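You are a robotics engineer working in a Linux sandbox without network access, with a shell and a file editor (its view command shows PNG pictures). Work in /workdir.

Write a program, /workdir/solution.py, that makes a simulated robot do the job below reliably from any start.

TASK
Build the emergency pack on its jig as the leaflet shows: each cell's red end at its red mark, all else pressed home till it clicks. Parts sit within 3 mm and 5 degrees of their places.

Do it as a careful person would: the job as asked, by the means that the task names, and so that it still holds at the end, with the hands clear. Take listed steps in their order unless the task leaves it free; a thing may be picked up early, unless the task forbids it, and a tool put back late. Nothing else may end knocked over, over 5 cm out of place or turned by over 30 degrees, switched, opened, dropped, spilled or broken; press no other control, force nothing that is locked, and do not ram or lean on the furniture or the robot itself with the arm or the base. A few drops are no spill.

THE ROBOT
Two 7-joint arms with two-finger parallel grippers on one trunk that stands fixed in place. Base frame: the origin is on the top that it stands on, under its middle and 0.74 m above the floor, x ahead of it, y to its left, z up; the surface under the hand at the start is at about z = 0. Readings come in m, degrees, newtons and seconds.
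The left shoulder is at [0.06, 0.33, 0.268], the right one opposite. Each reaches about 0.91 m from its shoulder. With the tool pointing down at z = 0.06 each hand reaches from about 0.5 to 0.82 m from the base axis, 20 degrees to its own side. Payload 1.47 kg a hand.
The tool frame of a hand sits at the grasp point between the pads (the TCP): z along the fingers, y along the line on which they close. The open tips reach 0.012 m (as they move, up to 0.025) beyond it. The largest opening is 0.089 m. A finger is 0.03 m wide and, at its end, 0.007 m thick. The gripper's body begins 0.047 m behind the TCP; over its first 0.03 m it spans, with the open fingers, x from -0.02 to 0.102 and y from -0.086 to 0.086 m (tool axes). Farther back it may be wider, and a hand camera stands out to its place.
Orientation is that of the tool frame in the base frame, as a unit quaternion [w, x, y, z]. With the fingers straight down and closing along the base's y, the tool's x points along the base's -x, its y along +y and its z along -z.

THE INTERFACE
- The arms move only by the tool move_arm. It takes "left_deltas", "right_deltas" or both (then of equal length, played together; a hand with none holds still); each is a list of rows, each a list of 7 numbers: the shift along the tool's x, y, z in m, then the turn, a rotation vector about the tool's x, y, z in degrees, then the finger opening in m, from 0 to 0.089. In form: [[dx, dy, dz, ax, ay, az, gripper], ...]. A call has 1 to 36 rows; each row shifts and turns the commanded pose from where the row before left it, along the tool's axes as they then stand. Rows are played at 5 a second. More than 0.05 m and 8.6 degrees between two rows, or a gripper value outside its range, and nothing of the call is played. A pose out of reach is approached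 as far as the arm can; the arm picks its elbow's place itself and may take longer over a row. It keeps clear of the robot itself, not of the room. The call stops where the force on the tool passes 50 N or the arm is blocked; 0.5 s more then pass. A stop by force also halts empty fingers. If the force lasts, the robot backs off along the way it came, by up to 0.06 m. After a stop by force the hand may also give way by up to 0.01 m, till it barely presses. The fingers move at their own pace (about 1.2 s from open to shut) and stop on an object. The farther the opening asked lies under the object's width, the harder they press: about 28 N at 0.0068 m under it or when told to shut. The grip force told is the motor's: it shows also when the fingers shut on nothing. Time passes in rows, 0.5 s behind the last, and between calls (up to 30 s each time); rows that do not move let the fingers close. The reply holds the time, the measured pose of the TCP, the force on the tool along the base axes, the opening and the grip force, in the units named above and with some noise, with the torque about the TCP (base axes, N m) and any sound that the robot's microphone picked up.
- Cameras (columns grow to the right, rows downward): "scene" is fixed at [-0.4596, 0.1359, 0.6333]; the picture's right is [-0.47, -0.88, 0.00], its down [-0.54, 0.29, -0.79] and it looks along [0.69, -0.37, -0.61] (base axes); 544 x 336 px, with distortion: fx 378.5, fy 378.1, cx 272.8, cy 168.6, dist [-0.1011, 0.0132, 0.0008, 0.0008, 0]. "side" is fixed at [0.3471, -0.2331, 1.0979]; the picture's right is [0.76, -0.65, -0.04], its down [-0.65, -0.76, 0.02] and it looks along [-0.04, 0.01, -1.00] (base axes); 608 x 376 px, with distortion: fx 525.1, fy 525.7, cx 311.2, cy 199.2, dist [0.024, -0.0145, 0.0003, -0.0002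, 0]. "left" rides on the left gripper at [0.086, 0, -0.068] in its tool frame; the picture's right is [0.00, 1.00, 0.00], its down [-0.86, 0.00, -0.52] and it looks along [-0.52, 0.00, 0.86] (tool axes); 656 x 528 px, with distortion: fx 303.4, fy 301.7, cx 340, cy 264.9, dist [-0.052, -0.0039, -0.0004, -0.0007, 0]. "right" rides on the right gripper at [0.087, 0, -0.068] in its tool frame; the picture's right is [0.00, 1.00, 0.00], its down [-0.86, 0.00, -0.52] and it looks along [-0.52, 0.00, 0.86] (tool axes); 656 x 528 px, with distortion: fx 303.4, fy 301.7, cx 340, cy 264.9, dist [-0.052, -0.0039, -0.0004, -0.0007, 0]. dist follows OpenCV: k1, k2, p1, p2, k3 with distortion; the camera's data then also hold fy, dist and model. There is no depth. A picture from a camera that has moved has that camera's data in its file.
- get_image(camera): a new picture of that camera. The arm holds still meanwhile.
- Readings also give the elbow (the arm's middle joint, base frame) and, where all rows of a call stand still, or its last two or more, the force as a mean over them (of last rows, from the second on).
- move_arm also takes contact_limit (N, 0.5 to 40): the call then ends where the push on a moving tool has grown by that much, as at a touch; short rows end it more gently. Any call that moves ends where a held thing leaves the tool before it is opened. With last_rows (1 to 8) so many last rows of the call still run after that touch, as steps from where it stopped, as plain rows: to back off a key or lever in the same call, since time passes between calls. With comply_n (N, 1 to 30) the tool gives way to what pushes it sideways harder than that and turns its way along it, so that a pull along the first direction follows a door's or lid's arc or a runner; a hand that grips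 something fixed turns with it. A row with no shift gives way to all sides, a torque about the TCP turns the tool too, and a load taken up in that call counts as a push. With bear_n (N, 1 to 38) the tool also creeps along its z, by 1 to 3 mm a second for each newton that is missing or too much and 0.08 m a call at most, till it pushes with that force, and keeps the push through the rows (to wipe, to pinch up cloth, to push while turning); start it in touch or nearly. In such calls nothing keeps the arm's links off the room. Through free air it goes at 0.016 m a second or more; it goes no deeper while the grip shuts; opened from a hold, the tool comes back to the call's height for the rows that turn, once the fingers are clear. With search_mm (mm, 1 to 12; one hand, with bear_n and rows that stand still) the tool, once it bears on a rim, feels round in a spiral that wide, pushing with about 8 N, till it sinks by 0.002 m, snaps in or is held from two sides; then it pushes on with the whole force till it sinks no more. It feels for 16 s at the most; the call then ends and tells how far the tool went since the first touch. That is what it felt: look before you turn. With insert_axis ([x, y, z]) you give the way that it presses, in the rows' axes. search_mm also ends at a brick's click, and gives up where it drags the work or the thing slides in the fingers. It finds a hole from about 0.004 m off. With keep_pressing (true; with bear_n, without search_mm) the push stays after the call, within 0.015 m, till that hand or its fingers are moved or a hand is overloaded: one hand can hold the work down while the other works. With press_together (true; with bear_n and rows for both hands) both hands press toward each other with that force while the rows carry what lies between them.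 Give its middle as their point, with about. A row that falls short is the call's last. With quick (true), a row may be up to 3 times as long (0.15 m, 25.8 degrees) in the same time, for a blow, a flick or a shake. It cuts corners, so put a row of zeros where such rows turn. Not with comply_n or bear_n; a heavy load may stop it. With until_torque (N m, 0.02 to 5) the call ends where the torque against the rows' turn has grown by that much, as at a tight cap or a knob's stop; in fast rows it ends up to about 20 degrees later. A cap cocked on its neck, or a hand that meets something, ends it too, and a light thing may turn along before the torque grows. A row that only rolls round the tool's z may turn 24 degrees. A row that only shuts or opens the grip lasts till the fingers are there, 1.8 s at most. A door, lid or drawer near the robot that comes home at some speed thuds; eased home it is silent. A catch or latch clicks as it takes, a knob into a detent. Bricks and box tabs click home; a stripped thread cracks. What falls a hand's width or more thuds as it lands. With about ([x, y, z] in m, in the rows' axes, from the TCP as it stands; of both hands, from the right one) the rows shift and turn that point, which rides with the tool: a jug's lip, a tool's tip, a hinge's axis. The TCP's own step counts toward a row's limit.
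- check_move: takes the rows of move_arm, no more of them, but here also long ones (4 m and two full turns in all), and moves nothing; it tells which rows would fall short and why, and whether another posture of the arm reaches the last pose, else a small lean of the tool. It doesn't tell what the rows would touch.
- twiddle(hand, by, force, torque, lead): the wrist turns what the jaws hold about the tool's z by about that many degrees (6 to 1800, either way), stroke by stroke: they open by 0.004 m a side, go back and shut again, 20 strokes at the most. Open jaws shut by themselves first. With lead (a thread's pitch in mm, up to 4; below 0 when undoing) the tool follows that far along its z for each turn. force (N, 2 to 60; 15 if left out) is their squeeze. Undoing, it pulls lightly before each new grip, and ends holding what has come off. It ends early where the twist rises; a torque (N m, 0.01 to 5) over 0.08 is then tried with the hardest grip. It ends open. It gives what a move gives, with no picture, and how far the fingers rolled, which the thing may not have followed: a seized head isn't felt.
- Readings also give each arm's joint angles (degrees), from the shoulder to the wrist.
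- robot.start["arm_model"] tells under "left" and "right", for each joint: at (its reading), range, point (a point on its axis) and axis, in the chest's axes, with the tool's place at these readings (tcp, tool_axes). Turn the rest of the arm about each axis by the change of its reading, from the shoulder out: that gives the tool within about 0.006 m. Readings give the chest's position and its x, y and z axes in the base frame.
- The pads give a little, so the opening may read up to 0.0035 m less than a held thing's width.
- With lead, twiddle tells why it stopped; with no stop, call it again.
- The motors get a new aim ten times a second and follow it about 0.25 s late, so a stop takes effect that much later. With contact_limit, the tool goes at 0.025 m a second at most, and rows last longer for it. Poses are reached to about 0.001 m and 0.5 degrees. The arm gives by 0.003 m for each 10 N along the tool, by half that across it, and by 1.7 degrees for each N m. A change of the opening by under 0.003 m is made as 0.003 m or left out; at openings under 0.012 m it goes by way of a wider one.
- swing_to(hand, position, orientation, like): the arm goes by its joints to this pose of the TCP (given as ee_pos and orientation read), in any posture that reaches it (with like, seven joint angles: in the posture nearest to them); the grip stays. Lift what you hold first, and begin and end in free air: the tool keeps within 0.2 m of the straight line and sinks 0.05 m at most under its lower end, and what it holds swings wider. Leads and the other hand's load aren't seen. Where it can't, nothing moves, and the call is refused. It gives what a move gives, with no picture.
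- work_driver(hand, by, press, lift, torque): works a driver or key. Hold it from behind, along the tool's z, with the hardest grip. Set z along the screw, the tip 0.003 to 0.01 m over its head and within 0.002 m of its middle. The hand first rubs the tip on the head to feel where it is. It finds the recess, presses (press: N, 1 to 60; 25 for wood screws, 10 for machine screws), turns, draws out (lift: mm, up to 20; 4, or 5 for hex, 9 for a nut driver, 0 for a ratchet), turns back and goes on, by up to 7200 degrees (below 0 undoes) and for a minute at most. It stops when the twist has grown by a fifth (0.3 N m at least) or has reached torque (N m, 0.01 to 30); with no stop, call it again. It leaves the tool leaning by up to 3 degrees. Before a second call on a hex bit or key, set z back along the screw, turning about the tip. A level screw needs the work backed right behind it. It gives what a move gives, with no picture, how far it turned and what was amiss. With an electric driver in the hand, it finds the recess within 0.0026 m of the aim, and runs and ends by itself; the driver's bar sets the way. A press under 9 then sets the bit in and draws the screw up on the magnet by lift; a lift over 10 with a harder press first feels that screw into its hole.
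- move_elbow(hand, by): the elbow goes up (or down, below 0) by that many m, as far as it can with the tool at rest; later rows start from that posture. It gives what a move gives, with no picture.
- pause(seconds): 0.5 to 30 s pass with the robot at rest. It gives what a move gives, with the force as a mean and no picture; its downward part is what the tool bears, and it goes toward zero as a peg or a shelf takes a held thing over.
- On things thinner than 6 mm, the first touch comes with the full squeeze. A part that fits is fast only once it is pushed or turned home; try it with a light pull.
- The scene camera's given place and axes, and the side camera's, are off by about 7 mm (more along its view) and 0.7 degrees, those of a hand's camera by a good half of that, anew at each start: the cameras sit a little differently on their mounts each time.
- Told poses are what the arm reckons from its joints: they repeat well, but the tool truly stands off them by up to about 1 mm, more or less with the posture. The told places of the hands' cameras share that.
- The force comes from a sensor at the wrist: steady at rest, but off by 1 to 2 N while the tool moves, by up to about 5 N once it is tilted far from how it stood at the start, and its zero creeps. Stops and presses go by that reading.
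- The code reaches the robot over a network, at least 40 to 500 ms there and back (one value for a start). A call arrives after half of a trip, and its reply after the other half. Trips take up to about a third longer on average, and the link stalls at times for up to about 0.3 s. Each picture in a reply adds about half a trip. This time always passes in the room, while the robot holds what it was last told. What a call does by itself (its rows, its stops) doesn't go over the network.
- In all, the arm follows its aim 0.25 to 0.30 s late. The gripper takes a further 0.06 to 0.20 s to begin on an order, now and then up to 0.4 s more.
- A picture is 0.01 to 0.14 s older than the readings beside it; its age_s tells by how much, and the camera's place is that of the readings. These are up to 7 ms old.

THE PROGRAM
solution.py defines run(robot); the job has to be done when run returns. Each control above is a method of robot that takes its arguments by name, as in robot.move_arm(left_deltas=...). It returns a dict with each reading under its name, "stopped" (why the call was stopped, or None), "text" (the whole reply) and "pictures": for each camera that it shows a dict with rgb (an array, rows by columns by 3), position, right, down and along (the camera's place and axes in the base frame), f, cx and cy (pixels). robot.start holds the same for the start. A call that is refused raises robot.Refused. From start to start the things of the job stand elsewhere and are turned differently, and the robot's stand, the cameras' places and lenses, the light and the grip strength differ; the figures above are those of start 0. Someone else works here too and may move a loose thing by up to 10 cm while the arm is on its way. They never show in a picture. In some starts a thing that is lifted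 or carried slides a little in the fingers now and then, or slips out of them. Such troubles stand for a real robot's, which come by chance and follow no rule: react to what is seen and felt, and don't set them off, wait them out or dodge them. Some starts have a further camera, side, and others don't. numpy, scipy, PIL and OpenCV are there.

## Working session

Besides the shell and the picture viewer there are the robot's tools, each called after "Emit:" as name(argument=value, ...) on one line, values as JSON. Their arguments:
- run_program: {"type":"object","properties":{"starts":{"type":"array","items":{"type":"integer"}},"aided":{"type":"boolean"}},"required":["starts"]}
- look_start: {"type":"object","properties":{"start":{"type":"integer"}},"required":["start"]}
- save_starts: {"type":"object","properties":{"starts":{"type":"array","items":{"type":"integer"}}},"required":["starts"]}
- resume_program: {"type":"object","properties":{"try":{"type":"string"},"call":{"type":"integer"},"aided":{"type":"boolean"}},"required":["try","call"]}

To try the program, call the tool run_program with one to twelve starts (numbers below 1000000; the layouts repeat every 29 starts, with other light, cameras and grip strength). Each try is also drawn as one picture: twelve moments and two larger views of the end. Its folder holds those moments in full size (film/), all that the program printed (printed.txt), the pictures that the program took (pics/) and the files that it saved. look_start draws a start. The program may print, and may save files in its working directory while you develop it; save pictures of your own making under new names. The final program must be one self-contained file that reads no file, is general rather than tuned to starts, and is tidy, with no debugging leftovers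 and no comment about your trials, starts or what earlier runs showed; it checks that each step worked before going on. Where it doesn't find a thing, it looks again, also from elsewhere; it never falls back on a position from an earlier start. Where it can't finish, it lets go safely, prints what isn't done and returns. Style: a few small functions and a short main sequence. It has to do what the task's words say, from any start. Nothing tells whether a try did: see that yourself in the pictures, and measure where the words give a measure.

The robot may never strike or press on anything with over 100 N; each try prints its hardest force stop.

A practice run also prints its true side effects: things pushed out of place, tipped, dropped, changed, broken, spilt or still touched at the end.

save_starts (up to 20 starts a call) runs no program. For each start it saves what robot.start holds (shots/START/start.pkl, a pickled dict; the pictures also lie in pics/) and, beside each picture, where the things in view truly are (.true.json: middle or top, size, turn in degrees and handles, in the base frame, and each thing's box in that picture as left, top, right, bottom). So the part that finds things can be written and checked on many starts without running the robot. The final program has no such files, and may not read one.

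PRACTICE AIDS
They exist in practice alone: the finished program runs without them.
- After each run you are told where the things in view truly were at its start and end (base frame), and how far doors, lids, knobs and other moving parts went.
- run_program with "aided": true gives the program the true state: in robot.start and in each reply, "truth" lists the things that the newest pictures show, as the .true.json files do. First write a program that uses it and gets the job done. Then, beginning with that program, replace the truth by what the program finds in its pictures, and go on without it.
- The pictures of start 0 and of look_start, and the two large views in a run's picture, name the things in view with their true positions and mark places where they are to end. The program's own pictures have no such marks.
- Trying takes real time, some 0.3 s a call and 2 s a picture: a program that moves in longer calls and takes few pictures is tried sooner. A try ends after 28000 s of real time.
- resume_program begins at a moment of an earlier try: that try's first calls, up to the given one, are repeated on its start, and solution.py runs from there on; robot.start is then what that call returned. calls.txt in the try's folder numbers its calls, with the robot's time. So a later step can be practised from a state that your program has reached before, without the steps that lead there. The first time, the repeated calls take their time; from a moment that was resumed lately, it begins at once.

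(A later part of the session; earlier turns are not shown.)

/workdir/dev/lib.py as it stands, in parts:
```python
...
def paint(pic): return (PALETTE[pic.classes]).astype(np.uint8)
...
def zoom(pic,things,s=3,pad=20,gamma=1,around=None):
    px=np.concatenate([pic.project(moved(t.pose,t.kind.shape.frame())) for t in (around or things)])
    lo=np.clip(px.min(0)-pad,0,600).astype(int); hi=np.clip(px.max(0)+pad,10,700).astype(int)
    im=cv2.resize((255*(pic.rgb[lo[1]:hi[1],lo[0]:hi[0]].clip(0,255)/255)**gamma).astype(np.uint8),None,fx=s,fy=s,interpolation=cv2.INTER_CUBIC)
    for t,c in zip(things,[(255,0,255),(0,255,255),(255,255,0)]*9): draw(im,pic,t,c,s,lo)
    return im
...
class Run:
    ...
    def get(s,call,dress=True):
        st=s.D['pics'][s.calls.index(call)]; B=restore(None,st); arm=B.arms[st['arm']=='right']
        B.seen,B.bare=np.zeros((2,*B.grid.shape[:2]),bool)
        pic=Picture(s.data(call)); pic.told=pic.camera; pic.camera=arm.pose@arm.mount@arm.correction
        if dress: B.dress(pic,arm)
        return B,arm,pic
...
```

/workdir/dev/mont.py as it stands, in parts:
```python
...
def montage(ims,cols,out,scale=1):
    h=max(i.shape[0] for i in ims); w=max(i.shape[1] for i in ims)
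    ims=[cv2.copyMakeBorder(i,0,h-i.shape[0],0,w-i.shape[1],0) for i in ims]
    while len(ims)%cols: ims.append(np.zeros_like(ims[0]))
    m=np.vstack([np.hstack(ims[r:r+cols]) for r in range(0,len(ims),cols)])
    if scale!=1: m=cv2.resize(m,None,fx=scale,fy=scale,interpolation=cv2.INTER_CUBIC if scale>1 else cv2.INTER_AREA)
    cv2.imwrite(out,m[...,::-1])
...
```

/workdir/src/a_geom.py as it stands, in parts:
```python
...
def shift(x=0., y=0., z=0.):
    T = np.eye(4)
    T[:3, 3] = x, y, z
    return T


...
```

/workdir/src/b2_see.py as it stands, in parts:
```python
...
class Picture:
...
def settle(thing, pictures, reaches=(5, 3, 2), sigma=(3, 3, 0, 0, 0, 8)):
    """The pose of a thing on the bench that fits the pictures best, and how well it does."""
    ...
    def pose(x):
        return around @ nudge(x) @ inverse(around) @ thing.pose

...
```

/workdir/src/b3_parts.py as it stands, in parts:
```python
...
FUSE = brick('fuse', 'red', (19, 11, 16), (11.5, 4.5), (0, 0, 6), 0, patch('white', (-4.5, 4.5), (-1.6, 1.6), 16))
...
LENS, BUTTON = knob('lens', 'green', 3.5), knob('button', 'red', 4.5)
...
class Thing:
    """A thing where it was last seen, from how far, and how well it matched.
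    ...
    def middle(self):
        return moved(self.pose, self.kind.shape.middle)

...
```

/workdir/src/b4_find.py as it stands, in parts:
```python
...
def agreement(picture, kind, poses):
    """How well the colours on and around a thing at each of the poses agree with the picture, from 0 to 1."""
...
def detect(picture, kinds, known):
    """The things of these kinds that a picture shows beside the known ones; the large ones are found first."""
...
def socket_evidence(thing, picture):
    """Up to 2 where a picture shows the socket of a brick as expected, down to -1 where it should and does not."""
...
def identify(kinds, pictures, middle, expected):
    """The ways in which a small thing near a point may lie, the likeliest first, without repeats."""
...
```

View /workdir/view/a.png

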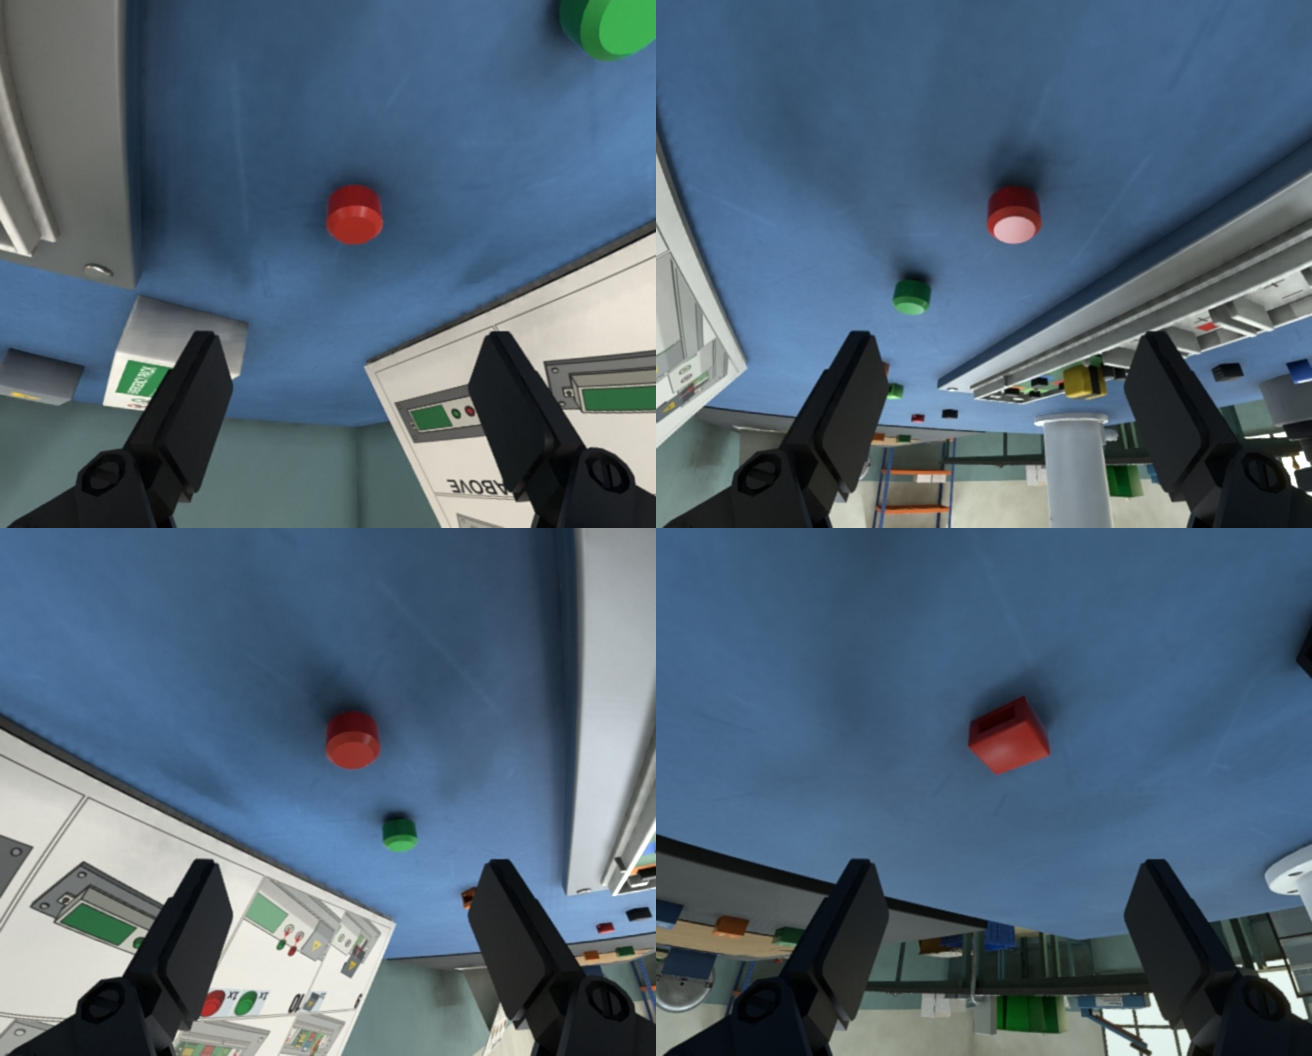

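```bash
cd /workdir; ./r <<'E'
from lib import *
R=Run(42,175)
B,arm,pic=R.get(128)
exp=Thing(BUTTON,shift(.295,.448))
th=detect(pic,[FUSE,BUTTON],[B.jig])
print([(t.kind.name,t.middle,t.score) for t in th])
g=identify([FUSE,BUTTON],[pic],th[0].middle,exp)
ims=[]
for t in g[:9]:
    print(t.kind.name,round(t.score,2),t.pose[2,:3].round(2),t.middle.round(4),settle(t,[pic],(2,))[1],agreement(pic,t.kind,t.pose),socket_evidence(t,pic))
    ims.append(zoom(pic,[t],3,25,around=[g[0]]))
ims.append(paint(pic))
montage(ims,4,'/workdir/view/a.png')
E
cat src/b2_see.py
```

```text
[('button', array([0.29774017, 0.44671952, 0.0079    ]), np.float64(0.9459306580396447))]
button 1.16 [0. 1. 0.] [0.2978 0.4481 0.0079] 0.376545510630085 [0.78036176] 0.0
button 1.0 [0. 1. 0.] [0.298  0.4481 0.0079] 0.3498307840589205 [0.63711356] 0.0
button 0.98 [0. 1. 0.] [0.2986 0.4474 0.0079] 0.313963971116719 [0.67027291] 0.0
fuse 0.95 [0. 1. 0.] [0.2967 0.4473 0.0055] 0.1501175980430591 [0.69800743] 0.38903725884613666
button 0.91 [0. 0. 1.] [0.2967 0.4475 0.0069] 0.2730752094894757 [0.62981232] 0.0
button 0.88 [0. 1. 0.] [0.2973 0.4428 0.0079] 0.13813251109661184 [0.74222624] 0.0
fuse 0.76 [-1.  0.  0.] [0.299  0.4429 0.0095] 0.16504097265618572 [0.55737626] 0.21353470429474108
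button 0.73 [ 0.  0. -1.] [0.2966 0.4487 0.0069] 0.19903132520642397 [0.79206141] 0.0
fuse 0.68 [0. 1. 0.] [0.295  0.448  0.0055] 0.16049095657991325 [0.52958888] -0.0
# ---------------------------------------------------------------- pictures

PALETTE = np.array(list(COLOURS.values()), np.float32)
FAMILY = np.array([CODE[{'white': 'grey', 'lime': 'green', 'olive': 'green'}.get(name, name)] for name in COLOURS])


def chroma(rgb):
    return (rgb + .3) / (rgb.sum(-1, keepdims=True) + .9)


def balance(rgb):
    """A picture smoothed a little, with the blue of the bench brought to its known shade."""
    hue, saturation, value = cv2.split(cv2.cvtColor(rgb, cv2.COLOR_RGB2HSV))
    mat = rgb[(hue > 97) & (hue < 116) & (saturation > 80) & (value > 35)]
    gain = PALETTE[CODE['bench']] / np.median(mat, 0) if len(mat) > 2000 else 1
    return cv2.GaussianBlur((rgb * gain).astype(np.float32), (0, 0), .6)


def classify(rgb):
    """The code of the nearest known colour for each pixel."""
    codes = np.uint8([CODE[name] for name in COLOURS if name not in ('white', 'black', 'blue', 'metal', 'hidden')])
    shares, known, light = chroma(rgb), chroma(PALETTE[codes]), rgb.mean(2)
    classes = codes[(shares @ known.T - (known ** 2).sum(1) / 2).argmax(2)]
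    classes[(classes == CODE['bench']) & (shares[..., 2] - shares[..., 1] > .16)] = CODE['blue']
    dull = (classes == CODE['grey']) | (classes == CODE['wall'])
    classes[(light < 18) | dull & (light < 78)] = CODE['black']
    return classes


class Picture:
    """A picture with its camera. scene lists the known things in view; those in riders move with the camera."""

    def __init__(self, data):
        self.rgb, self.camera, self.scene, self.riders = balance(data['rgb']), shift(*data['position']), [], {}
        self.camera[:3, :3] = Rotation.from_matrix(np.transpose([data['right'], data['down'], data['along']])).as_matrix()
        self.focal = np.array([data['f'], data.get('fy', data['f'])])
        self.centre = np.array([data['cx'], data['cy']])
        self.lens = np.array(data.get('dist', [0] * 5), float)
        self.classes = classify(self.rgb)

    @property
    def eye(self):
        return self.camera[:3, 3]

    def pixels(self, local):
        """Where points given in the camera's frame show."""
        x, y = np.moveaxis(local[..., :2] / np.maximum(local[..., 2:], 1e-3), -1, 0)
        k1, k2, p1, p2, k3 = self.lens
        r2 = np.minimum(x * x + y * y, 3)
        k = 1 + r2 * (k1 + r2 * (k2 + r2 * k3))
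        bent = [x * k + 2 * p1 * x * y + p2 * (r2 + 2 * x * x), y * k + p1 * (r2 + 2 * y * y) + 2 * p2 * x * y]
        return np.stack(bent, -1) * self.focal + self.centre

    def project(self, points):
        return self.pixels(moved(inverse(self.camera), points))

    def rays(self, pixels):
        """The directions of pixels in the camera's frame."""
        flat = (np.reshape(pixels, (-1, 1, 2)) - self.centre) / self.focal
        flat = cv2.undistortPointsIter(flat, np.eye(3), self.lens, None, None, (cv2.TERM_CRITERIA_COUNT, 12, 0))
        return np.c_[flat[:, 0], np.ones(len(flat))]

    def ground(self, pixels, height):
        """The points at this height that show at the pixels."""
        rays = self.rays(pixels) @ self.camera[:3, :3].T
        return self.eye + rays * ((height - self.eye[2]) / np.minimum(rays[:, 2:], -1e-3))

    def inside(self, pixels, border=4):
        return ((pixels > border) & (pixels < np.subtract(self.rgb.shape[1::-1], border + 1))).all(-1)

    def colour_at(self, pixels):
        inside = self.inside(pixels, 0)
        x, y = np.moveaxis(np.where(inside[..., None], pixels + .5, 0).astype(int), -1, 0)
        return np.where(inside, self.classes[y, x], CODE['hidden'])

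    def hide(self, covered, spared=()):
        """Marks as hidden the pixels for whose rays (base frame) the function holds, but for some colours."""
        height, width = self.classes.shape
        grid = np.stack(np.meshgrid(np.arange(1.5, width, 4), np.arange(1.5, height, 4)), -1)
        rays = self.rays(grid) @ self.camera[:3, :3].T
        mask = covered(rays / np.linalg.norm(rays, axis=1)[:, None]).reshape(grid.shape[:2]).astype(np.uint8)
        mask = cv2.resize(mask, (width, height), interpolation=cv2.INTER_NEAREST) > np.isin(self.classes, spared)
        self.classes[mask] = CODE['hidden']

    def blobs(self, family):
        """The patches of a family of colours: their middles, and their areas as if they were on the bench."""
        mask = cv2.morphologyEx((FAMILY[self.classes] == family).astype(np.uint8), cv2.MORPH_OPEN, np.ones((2, 2)))
        _, _, stats, middles = cv2.connectedComponentsWithStats(mask)
        for area, middle in zip(stats[1:, 4], middles[1:] - .5):
            if area > 12:
                sight = moved(inverse(self.camera), self.ground(middle, .01)[0])
                if np.linalg.norm(sight) < 1.6:
                    yield middle, area * sight[2] ** 3 / np.linalg.norm(sight) / self.focal.prod()

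    def cast(self, pixels, thing, local):
        """For each pixel the depth, the colour and the piece of the thing (or -1) that the models show there."""
        rays = self.rays(pixels)
        depth, piece = thing.kind.shape.hit(local, rays)
        colour = np.where(piece < 0, CODE['bench'], thing.kind.shape.colours[piece])
        for other, pose in ({other: inverse(self.camera) @ other.pose for other in self.scene} | self.riders).items():
            if other is not thing:
                d, p = other.kind.shape.hit(pose, rays)
                nearer = d < depth - MM * (piece >= 0)
                depth[nearer], colour[nearer], piece[nearer] = d[nearer], other.kind.shape.colours[p[nearer]], -1
        return depth, colour, piece

    def backdrop(self):
        """For each pixel the depth of the known things, and how well they explain its colour."""
        height, width = self.classes.shape
        grid = np.stack(np.meshgrid(np.arange(.5, width, 2), np.arange(.5, height, 2)), -1)
        depth, colour, _ = self.cast(grid, self.scene[0], inverse(self.camera) @ self.scene[0].pose)
        depth = np.minimum(depth, moved(inverse(self.camera), self.ground(grid, 0))[:, 2])
        depth, colour = (v.reshape(grid.shape[:2]).repeat(2, 0).repeat(2, 1)[:height, :width] for v in (depth, colour))
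        explained = np.max([LIKENESS[np.roll(colour, by, (0, 1)), self.classes]
                            for by in itertools.product((-2, 0, 2), repeat=2)], 0)
        return np.dstack([depth, explained]).astype(np.float32)


def blend(pictures):
    """A picture of what several from one hand camera have in common: the fingers."""
    common = copy.copy(pictures[0])
    common.rgb, common.scene, common.riders = np.median([picture.rgb for picture in pictures], 0), [], {}
    return common


def sample(image, pixels):
    pixels = pixels.astype(np.float32)
    return cv2.remap(image, pixels[..., 0], pixels[..., 1], cv2.INTER_LINEAR, borderMode=cv2.BORDER_REPLICATE)


def outline(picture, thing, local):
    """The points of a thing that show as borders between colours, their normals and the colours on both sides."""
    owner, points, along, faces = thing.kind.shape.edges
    sides, placed = faces @ inverse(local)[:, 3], moved(local, points)
    index = np.flatnonzero(sides[:, 0] * sides[:, 1] < 0)
    index = index[picture.inside(picture.pixels(placed[index])) & (placed[index, 2] > .02)]
    if not len(index):
        return np.zeros((0, 3)), np.zeros((0, 2)), np.zeros((2, 0, 3))
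    pixels = picture.pixels(placed[index])
    tangent = picture.pixels(placed[index] + along[index] @ local[:3, :3].T * MM) - pixels
    normal = tangent[:, ::-1] * (1, -1) / (np.linalg.norm(tangent, axis=1)[:, None] + 1e-9)
    found = picture.cast(np.r_[pixels - 1.5 * normal, pixels + 1.5 * normal], thing, local)
    depth, colour, piece = (np.reshape(v, (2, -1)) for v in found)
    own = piece == owner[index]
    keep = (own[0] != own[1]) & (colour[0] != colour[1]) & (colour != CODE['hidden']).all(0)
    keep &= np.where(own[0], depth[1], depth[0]) > placed[index, 2] - 2 * MM
    return points[index[keep]], normal[keep], PALETTE[colour[:, keep]]


def find_edges(picture, pixels, normals, colours, reach):
    """How far along its normal each expected border lies in the picture, and how clear it is."""
    if not len(pixels):
        return np.zeros(0), np.zeros(0)
    steps = np.arange(-reach - 2, reach + 2.1, .5)
    lines = pixels[:, None] + steps[:, None] * normals[:, None]
    across = normals[:, None, ::-1] * (1, -1)
    profile = sum(sample(picture.rgb, lines + side * across) for side in (-1, 0, 1)) / 3
    slope = np.linalg.norm(profile[:, 2:] - profile[:, :-2], axis=2)[:, 2:-2]
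    hue, light = (chroma(colours[1]) - chroma(colours[0]))[:, None], (colours[1] - colours[0]).mean(1)[:, None]
    size = np.linalg.norm(hue, axis=2)
    by_hue = ((chroma(profile[:, 6:]) - chroma(profile[:, :-6])) * hue).sum(2) / (.4 * size ** 2 + 1e-9)
    by_light = (abs(light) < 100) | ((profile[:, 6:] - profile[:, :-6]).sum(2) * light > 0)
    fitting = np.clip(np.where(size > .04, by_hue, by_light), 0, 1)[:, 1:-1]
    middle, each = slope[:, 1:-1], np.arange(len(pixels))
    score = ((middle >= slope[:, :-2]) & (middle > slope[:, 2:])) * fitting ** 2 * np.sqrt(middle)
    best = np.argmax(score * (1 - .3 * (steps[4:-4] / reach) ** 2), 1)
    before, top, after = (slope[each, best + k] for k in range(3))
    offset = steps[4 + best] + .25 * np.clip((before - after) / np.minimum(before - 2 * top + after, -1e-6), -1, 1)
    return offset, np.clip(score[each, best] - 1.5, 0, 2) / 2


def adjust(views, place, sigma, reaches):
    """Fits parameters to the edges in pictures.

    views lists (picture, thing); place(x) gives the pose of each thing in its camera's frame; sigma says how far
    each parameter may be from 0. Returns the parameters and the share of the edges that agree with them.
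    """
    x, free, support = np.zeros(len(sigma)), np.flatnonzero(sigma), 0.
    for reach in reaches:
        seen, clear = [], []
        for (picture, thing), local in zip(views, place(x)):
            points, normals, colours = outline(picture, thing, local)
            pixels = picture.pixels(moved(local, points))
            offset, weight = find_edges(picture, pixels, normals, colours, reach)
            seen.append((picture, points, normals, (pixels * normals).sum(1) + offset))
            clear.append(weight)
        clear = np.concatenate(clear)
        if len(clear) < 10:
            return x, 0.

        def misfit(x):
            return np.concatenate([(picture.pixels(moved(local, points)) * normals).sum(1) - found
                                   for (picture, points, normals, found), local in zip(seen, place(x))])

        error = misfit(x)
        J = np.stack([(misfit(x + .01 * np.eye(len(x))[k]) - error) / .01 for k in free], 1)
        dx, prior = np.zeros(len(free)), 1 / np.array(sigma, float)[free] ** 2
        for width in np.geomspace(reach, max(.5, reach / 5), 6):
            weight = clear / (1 + ((error + J @ dx) / width) ** 2) ** 2
            dx = -np.linalg.solve((J.T * weight) @ J + np.diag(prior), (J.T * weight) @ error + prior * x[free])
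        x[free] += dx
        support = np.mean((clear > .1) / (1 + (error + J @ dx) ** 4))
    return x, support


def settle(thing, pictures, reaches=(5, 3, 2), sigma=(3, 3, 0, 0, 0, 8)):
    """The pose of a thing on the bench that fits the pictures best, and how well it does."""
    around = shift(*thing.middle)

    def pose(x):
        return around @ nudge(x) @ inverse(around) @ thing.pose

    x, support = adjust([(picture, thing) for picture in pictures],
                        lambda x: [inverse(picture.camera) @ pose(x) for picture in pictures], sigma, reaches)
    return pose(x), support
```

View /workdir/view/a.png

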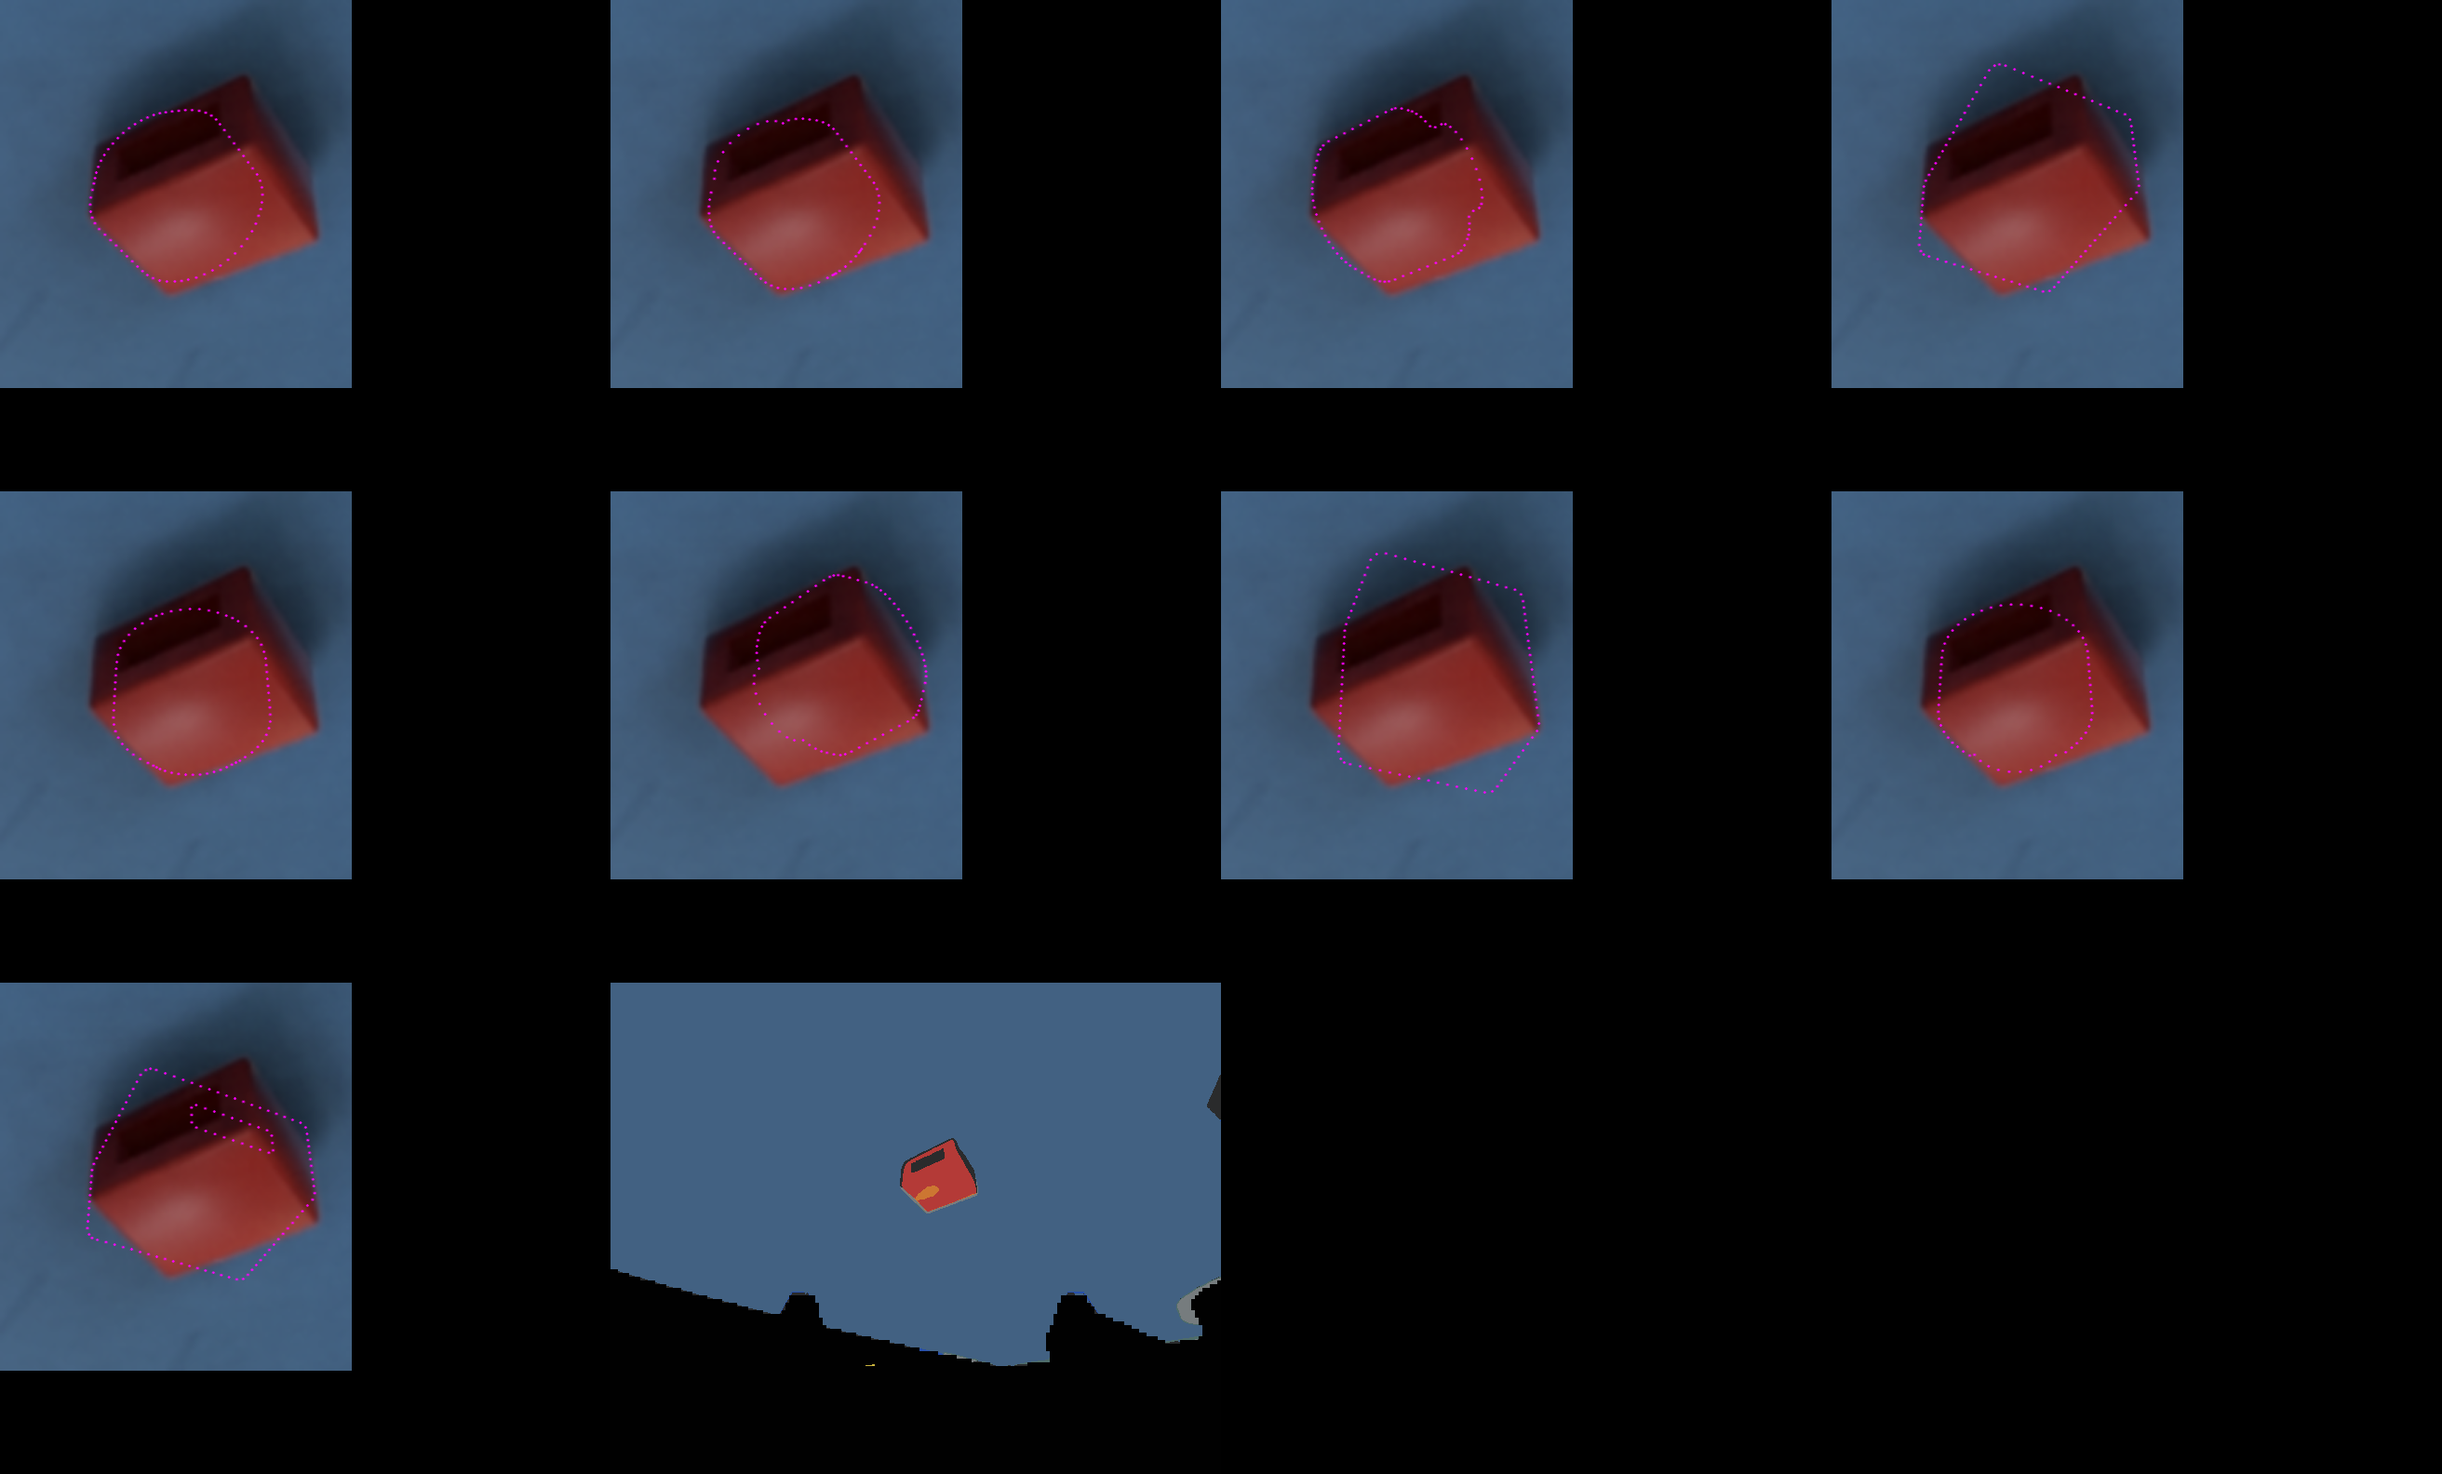

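```bash
cd /workdir; cat runs/03[4-9]*/log.txt runs/04*/log.txt | grep -a "guess" | awk '{split($3,a,/[:\/]/); print a[1], a[2]}' | sort | awk '{k=$1; v[k]=v[k]" "$2; n[k]++} END{for(k in v){m=split(v[k],x," "); printf "%s n=%d:",k,m; for(i=1;i<=12&&i<=m;i++) printf " %s",x[i]; print " ... med",x[int(m/2)]}}'; ls dev; cat src/d_arm.py
```

```text
oran n=45: 1.44 1.48 1.53 1.54 1.54 1.55 1.55 1.56 1.63 1.64 1.66 1.69 ... med 1.89
rela n=23: 1.56 1.58 1.60 1.61 1.61 1.62 1.64 1.65 1.66 1.67 1.71 1.72 ... med 1.71
butt n=37: 1.16 1.32 1.35 1.53 1.54 1.55 1.59 1.63 1.73 1.76 1.76 1.77 ... med 1.85
lens n=32: 1.38 1.43 1.50 1.52 1.52 1.53 1.55 1.57 1.59 1.64 1.65 1.67 ... med 1.80
gree n=82: 0.42 0.81 1.42 1.43 1.46 1.46 1.49 1.49 1.55 1.56 1.56 1.57 ... med 1.77
fuse n=42: 1.34 1.34 1.55 1.64 1.77 1.79 1.79 1.80 1.80 1.80 1.81 1.82 ... med 1.90
cord n=123: 0.94 1.02 1.19 1.23 1.26 1.27 1.31 1.32 1.33 1.33 1.36 1.36 ... med 1.76
base.py
build.py
caleval.py
caleval2.py
calib.py
cam.py
dims.py
ed.py
explore.py
explore2.py
fing0.py
fing1.py
fingers.pkl
holdtest.py
hooks.py
jigtest.py
kin.py
lib.py
m1.pkl
m1.py
m2.py
m3.py
mont.py
nolog.py
plantest.py
probe.py
refit.py
refus.py
rel.py
seatstat.py
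show.sh
sockdata.py
sockview.py
truth25.py
why.py
why2.py
x1.py
x2.py
x_probe.py
x_wall.py
# ---------------------------------------------------------------- the arms

OPEN = .089
SLACK = .012  # how much wider than a part the fingers are opened
GROWTH = np.reshape([.03, .04, .015], (3, 1, 1))  # the clearance gained per radian from a swing's ends, by group


class Arm:
    """One arm with its gripper and camera. While it holds a thing, held is that thing's pose in the tool frame.

    The camera sits off its mount by correction, and the joints stand off their readings by errors.
    """

    def __init__(self, robot, name, bench):
        self.robot, self.name, self.bench = robot, name, bench
        self.chain = Chain(robot.start['arm_model'][name], np.array(robot.start['chest position']))
        self.opening, self.rest, self.correction, self.errors = OPEN, None, np.eye(4), np.zeros(7)
        self.load = self.held = self.holding = None
        self.trail, self.refused, self.stops = [], [], 0
        self.read(robot.start)
        self.aim = self.pose
        self.mount = inverse(self.pose) @ Picture(robot.start['pictures'][name]).camera

    def true(self, pose, q):
        """Where the tool truly is when it is told to be at a pose, in a posture."""
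        true, told = self.chain.forward([q + self.errors, q])[0]
        return true @ inverse(told) @ pose

    def read(self, reply):
        w, x, y, z = reply[self.name + '_orientation']
        told, self.q = shift(*reply[self.name + '_ee_pos']), np.radians(reply[self.name + '_joint angles'])
        told[:3, :3] = Rotation.from_quat([x, y, z, w]).as_matrix()
        self.pose = self.true(told, self.q)
        self.width, self.squeeze = reply[self.name + '_opening'], reply[self.name + '_grasp_force']
        self.force = np.array(reply[self.name + '_ft_force'])  #dev
        self.bench.clicked |= any(sound in str(reply.get('heard')) for sound in ('snap', 'click'))
        return reply

    def check_load(self):
        if self.load and (self.width < self.holding[0] - 4 * MM or self.squeeze < .2 * self.holding[1]):
            thing, self.load = self.load, None
            thing.pose, thing.stray = self.pose @ self.held, True
            thing.pose[2, 3] = .01
            self.bench.loose.append(thing)
            raise Trouble(f'the {thing.kind.name} slipped out of the fingers')

    def above(self, tool):
        return self.pose[2, 3] - tool[2, 3]

    @property
    def other(self):
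        return next(arm for arm in self.bench.arms if arm is not self)

    @property
    def parked(self):
        return abs(self.q - self.rest).max() < .3

    def picture(self):
        picture = Picture(self.robot.get_image(camera=self.name)['pictures'][self.name])
        self.pose = self.true(picture.camera @ inverse(self.mount), self.q)
        picture.camera = self.pose @ self.mount @ self.correction
        self.bench.dress(picture, self)
        log_picture(self, picture)  #dev
        return picture

    def balls(self, q, opening, points=np.zeros((0, 3))):
        """The hand, with further points in its frame, and the links as balls in the base frame, for each posture."""
        T, places, axes = self.chain.forward(q)
        hand = np.r_[hand_balls(opening), np.c_[points, np.zeros(len(points))]]
        centres = hand[:, :3] @ T[:, :3, :3].transpose(0, 2, 1) + T[:, None, :3, 3]
        hand = np.concatenate([centres, np.broadcast_to(hand[:, 3:], centres.shape[:2] + (1,))], 2)
        return hand, arm_balls(places, axes)

    def blocks(self, q):
        """The arm in a posture as obstacles."""
        balls = np.concatenate(self.balls(q, self.opening), 1)[0]
        return [block(shift(*ball[:3]), (0, 0, 0), ball[3] + .022) for ball in balls if ball[3] > .014]

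    def obstacles(self):
        """What a moving arm has to keep clear of, in groups."""
        return [CLUTTER], [thing.block() for thing in self.bench.things], self.bench.fixed + self.other.blocks(self.other.q)

    def rooms(self, q, groups, opening, points=np.zeros((0, 3))):
        """The clearance of postures from each group of obstacles and from the upper arm; links need less than the hand."""
        hand, links = self.balls(q, opening, points)
        own = (np.linalg.norm(hand[:, :, None, :3] - links[:, None, :5, :3], axis=3) - hand[:, :, 3:] - .05).min((1, 2))
        return np.min([(own, clearance(hand, blocks), 2.5 * clearance(links[:, 4:], blocks, .016)) for blocks in groups], 1)

    def room(self, q, blocks, opening):
        return self.rooms(q, [blocks], opening)[0]

    def costs(self, poses, opening, things, lift=0., margin=0.):
        """Postures this high over tool poses, and how awkward each pose is: infinitely, if it cannot be taken.

        After failures the costs are shuffled a little, so that the next attempt goes another way.
        """
        low, ok = self.chain.solve(poses)
        q, cost = low.copy(), np.full(len(low), np.inf)
        if lift and ok.any():
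            q[ok], ok[ok.copy()] = self.chain.solve([self.bench.over(T, lift) for T in np.asarray(poses)[ok]], low[ok])
        if ok.any():
            blocks = self.bench.fixed + self.other.blocks(self.other.rest)
            fixed = np.min([self.room(each[ok], blocks, opening) for each in ([low, q] if lift else [q])], 0)
            pieces = [piece for thing in things for piece in thing.pieces()]
            near = np.min([self.room(low[ok], pieces, width) for width in (opening, max(0, opening - SLACK))], 0)
            tight = 1.5 * np.maximum(0, 1 - fixed / .04) ** 2 + 2.5 * np.maximum(0, 1 - near / .005) ** 2
            free = (fixed > .006) & (np.minimum(near, self.room(low[ok], [TOP], opening)) > margin)
            cost[ok] = np.where(free, self.chain.strain(low[ok]) + tight, np.inf)
        for posture in self.refused:
            cost += 5 * (abs(q - posture)[:, :6].max(1) < .2)
        luck = np.random.default_rng(self.bench.failures).random(len(q)) * min(self.bench.failures, 3) / 2
        return q, cost + luck + .3 * self.parked

    def waypoints(self, ends):
        """Postures for a swing to go by: with the hand drawn back from either end, then folded ones at random."""
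        for q, T in zip(ends, self.chain.forward(ends)[0]):
            outward = np.r_[T[:2, 3] - self.chain.foot, .1]
            ways = np.array([(0, 0, 1), -T[:3, 2], outward / np.linalg.norm(outward)])
            postures, ok = self.chain.solve([shift(*way * far) @ T for far in (.05, .12) for way in ways], q)
            yield from postures[ok]
        random = np.random.default_rng(self.bench.failures)
        for spread in np.linspace(0, 1, 100):
            q = ends[0] + (ends[1] - ends[0]) * random.choice([0, 1, random.random()], 7)
            shoulder, elbow = np.radians([-15, 125]) + spread * random.uniform(-.6, .6, 2)
            yield np.array([np.clip(q[0] + q[2] + spread * random.uniform(-.9, .9), -3, 3), shoulder, 0, elbow, 0,
                            np.pi - elbow - shoulder, q[6]])

    def route(self, goal):
        """Postures that lead to the goal posture through free air, if need be back the way the arm came; or None."""
        return self.search(goal, []) or self.trail and self.search(goal, self.trail[:-13:-1]) or None

    def search(self, goal, back):
        """Grows paths from the goal and from here, given the postures of a way back, until two of them meet."""
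        ends, groups = np.array([self.q, goal]), self.obstacles()
        points = moved(self.held, self.load.kind.shape.frame(count=7)) if self.load else np.zeros((0, 3))
        least = self.rooms(ends, groups, self.opening, points)[:, None] - .003

        def advance(a, b):
            q = np.linspace(a, b, int(abs(b - a).max() / .025) + 2)
            wanted = np.minimum(.025, (least + GROWTH * abs(q[:, None] - ends).max(2)).min(2))
            free = (self.rooms(q, groups, self.opening, points) > wanted).all(0)
            return b if free.all() else q[max(0, free.argmin() - 6)]

        def grow(tree, q):
            path = min(tree, key=lambda path: np.linalg.norm((path[-1] - q)[:6]) + .05 * len(path))
            path = [*path, advance(path[-1], q)]
            if abs(path[-1] - path[-2]).max() > .05:
                tree.append(path)
            return path

        def shortened(path):
            skip = next((i for i in range(len(path) - 1, 1, -1) if advance(path[0], path[i]) is path[i]), 1)
            return [path[skip], *shortened(path[skip:])] if len(path) > 1 else []

        trees = [[ends[0], *back[:count]] for count in range(len(back) + 1)], [[ends[1]]]
        for q in itertools.chain([goal], self.waypoints(ends)):
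            for side in (1, -1):
                path = grow(trees[::side][0], q)
                rest = grow(trees[::side][1], path[-1])
                if rest[-1] is path[-1]:
                    return shortened((path + rest[-2::-1])[::side])
        return None

    def swing(self, goal):
        """Goes by the joints to a posture, once the other arm is out of the way."""
        if goal is not self.rest:
            self.other.park()
        path = self.route(goal)
        if path is None:
            raise Trouble(f'the {self.name} arm has no free way')
        for station in path:
            self.trail.append(self.q)
            for q in np.linspace(self.q, station, int(abs(station - self.q)[0] / 1.1) + 2)[1:]:
                if abs(q - self.q).max() > .002:
                    self.swing_once(q)

    def swing_once(self, q):
        T = self.chain.forward(q)[0][0]
        x, y, z, w = Rotation.from_matrix(T[:3, :3]).as_quat().tolist()
        try:
            reply = self.read(self.robot.swing_to(hand=self.name, position=T[:3, 3].tolist(), orientation=[w, x, y, z],
                                                  like=np.degrees(q).tolist()))
        except self.robot.Refused as refusal:
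            log('REFUSED', refusal, np.degrees(self.q), np.degrees(q))  #dev
            if abs(q - self.q).max() < .25:
                self.refused.append(q)
                raise Trouble(f'the {self.name} arm was refused: {refusal}')
            self.swing_once((self.q + q) / 2)
            return self.swing_once(q)
        self.aim = self.pose if reply['stopped'] else self.true(T, self.q)
        log_swing(self, q, reply)  #dev
        self.check_load()
        if reply['stopped']:
            self.refused.append(q)
            self.stops += 1
            raise (Trouble if self.stops < 3 else Failure)(f'the {self.name} arm was stopped: {reply["stopped"]}')

    def park(self):
        if not self.parked:
            self.swing(self.rest)

    def play(self, rows, **options):
        reply = self.read(self.robot.move_arm(**{self.name + '_deltas': rows}, **options))
        for row in rows:
            self.aim = self.aim @ shift(*row[:3]) @ turn(*row[3:6])
        log_move(self, rows, options, reply)  #dev
        if reply['stopped'] or 'bear_n' in options or 'out of reach' in reply['text']:
            self.aim = self.pose
        self.check_load()
        return reply

    def line(self, goal, step=.015, **options):
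        """Goes straight to a pose, in rows of about this length."""
        far, angle = gap(self.aim, goal)
        count = min(36, int(max(far / step, angle / 4)) + 1)
        twist = rotation_vector(inverse(self.aim) @ goal) / count
        way = (goal[:3, 3] - self.aim[:3, 3]) / count
        return self.play([[*((self.aim @ turn(*twist * i))[:3, :3].T @ way).tolist(), *twist.tolist(), self.opening]
                          for i in range(count)], **options)

    def rise(self, height, **options):
        return self.line(self.bench.over(self.aim, height), **options)

    def stay(self, rows=1, **options):
        return self.play([[0, 0, 0, 0, 0, 0, self.opening]] * rows, **options)

    def bear(self, force, rows=8, **options):
        """Presses straight down with a force, giving way sideways."""
        axis = -self.pose[2, :3]
        return self.play([[*(axis * .05 * MM).tolist(), 0, 0, 0, self.opening]] * rows, bear_n=force, comply_n=2,
                         insert_axis=axis.tolist(), **options)

    def grip(self, opening):
        if opening != self.opening:
            self.opening = float(opening)
            self.stay()

    def prepare_grip(self, opening):
        """Sets the opening of the empty hand, after drawing it back if the fingers have no room for that."""
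        if opening != self.opening:
            groups, widths = self.obstacles(), np.linspace(self.opening, opening, 4)
            for q in itertools.chain([self.q], self.waypoints([self.q, self.q])):
                if min(self.rooms(q, groups, width).min() for width in widths) > .005:
                    self.swing(q)
                    break
            self.grip(opening)
```

```bash
cd /workdir; grep -a -B3 "passed its limit" runs/03[5-9]*/log.txt runs/04*/log.txt | cut -c1-210
```

```text
runs/036_start47/log.txt-[41]     r 3 [ -6.25   0.   -35.45]  z 67.03 e [-0.2  0.1 -0.2] F [ 0.3 -0.5 -0.7] w 42.9 27.2 
runs/036_start47/log.txt-[42]     r 3 [ -6.95   0.   -39.39]  z 106.66 e [-0.4  0.   0.2] F [ 0.3 -0.3 -0.6] w 42.9 27.6 
runs/036_start47/log.txt-[42] wall cost 0.4
runs/036_start47/log.txt:[43] SWING right [ -0.18 -24.08  -3.5    7.86  20.9  -20.94 -14.96] stopped (right hand): the force on the tool passed its limit at 152 N (the readings are from after the stop); the com
--
runs/039_start147/log.txt-[324] press 17 [-0.96  0.78 -2.61] [-0.45 -0.16 -0.09]
runs/039_start147/log.txt-[325]     r 8 [ 0.  -0.   0.4] {'bear_n': 17} z 51.47 e [-0.   0.  -0.2] F [ 0.4 -2.1 15.7] w 12.8 27.5 
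runs/039_start147/log.txt-[325] press 17 [-0.96  0.78 -2.41] [-0.45 -0.39  0.03]
runs/039_start147/log.txt:[326]     r 8 [ 0.  -0.   0.4] {'bear_n': 24} z 48.77 e [ 0.  -0.1  2.3] F [-0.3 -0.8  0.4] w 12.8 27.9 heard: snap | stopped in row 3 (right hand): the force on the tool passed its li
--
runs/039_start163/log.txt-[114]     r 5 [-0.19 -0.22 16.65] {'contact_limit': 5} z 68.34 e [ 0.3  0.6 -0.6] F [ 0.4 -0.2  0. ] w 0.0 22.1 
runs/039_start163/log.txt-[115]     r 14 [ 0.  -0.  13.5] {'contact_limit': 3} z 59.04 e [ 0.2  0.9 -4.8] F [ 0.4 -0.2  0. ] w 0.0 22.9 stopped in row 12 (right hand): touch
runs/039_start163/log.txt-[115] top touch [ 0.17  0.85 -0.77]
runs/039_start163/log.txt:[116]     r 8 [-0.   0.   0.4] {'bear_n': 20} z 59.14 e [ 1.6  2.5 -0.5] F [ 0.2 -0.2  0. ] w 0.0 22.3 stopped in row 3 (right hand): the force on the tool passed its limit at 50 N (th
--
runs/042_start174/log.txt-[188] press 17 [ 0.35 -0.74 -3.65] [0.54 0.66 0.12]
runs/042_start174/log.txt-[189]     l 8 [-0.01  0.    0.4 ] {'bear_n': 24} z 51.21 e [-0.   0.1  0.5] F [-0.9 -0.6 22.7] w 16.8 28.0 
runs/042_start174/log.txt-[189] press 24 [ 0.34 -0.6  -2.75] [0.81 0.91 0.12]
runs/042_start174/log.txt:[190]     l 8 [-0.01  0.01  0.4 ] {'bear_n': 30} z 48.61 e [-0.8  0.5  2.2] F [-0.3 -0.7  0.1] w 16.8 27.9 heard: snap | stopped in row 3 (left hand): the force on the tool passed its 
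--
runs/042_start175/log.txt-[107]     l 5 [ 0.07 -0.17 16.56] {'contact_limit': 5} z 68.06 e [ 0.   0.6 -0.3] F [0.2 0.1 0. ] w 0.0 22.2 
runs/042_start175/log.txt-[108]     l 14 [-0.   0.  13.5] {'contact_limit': 3} z 59.16 e [ 0.   0.3 -4.9] F [-0.3  0.2  2. ] w 0.0 22.8 stopped in row 12 (left hand): touch
runs/042_start175/log.txt-[108] top touch [ 0.01  0.26 -0.89]
runs/042_start175/log.txt:[109]     l 8 [0.  0.  0.4] {'bear_n': 20} z 59.26 e [-1.2  1.2 -0.5] F [-0.2  0.4  1.5] w 0.0 22.2 stopped in row 3 (left hand): the force on the tool passed its limit at 50 N (the re
```

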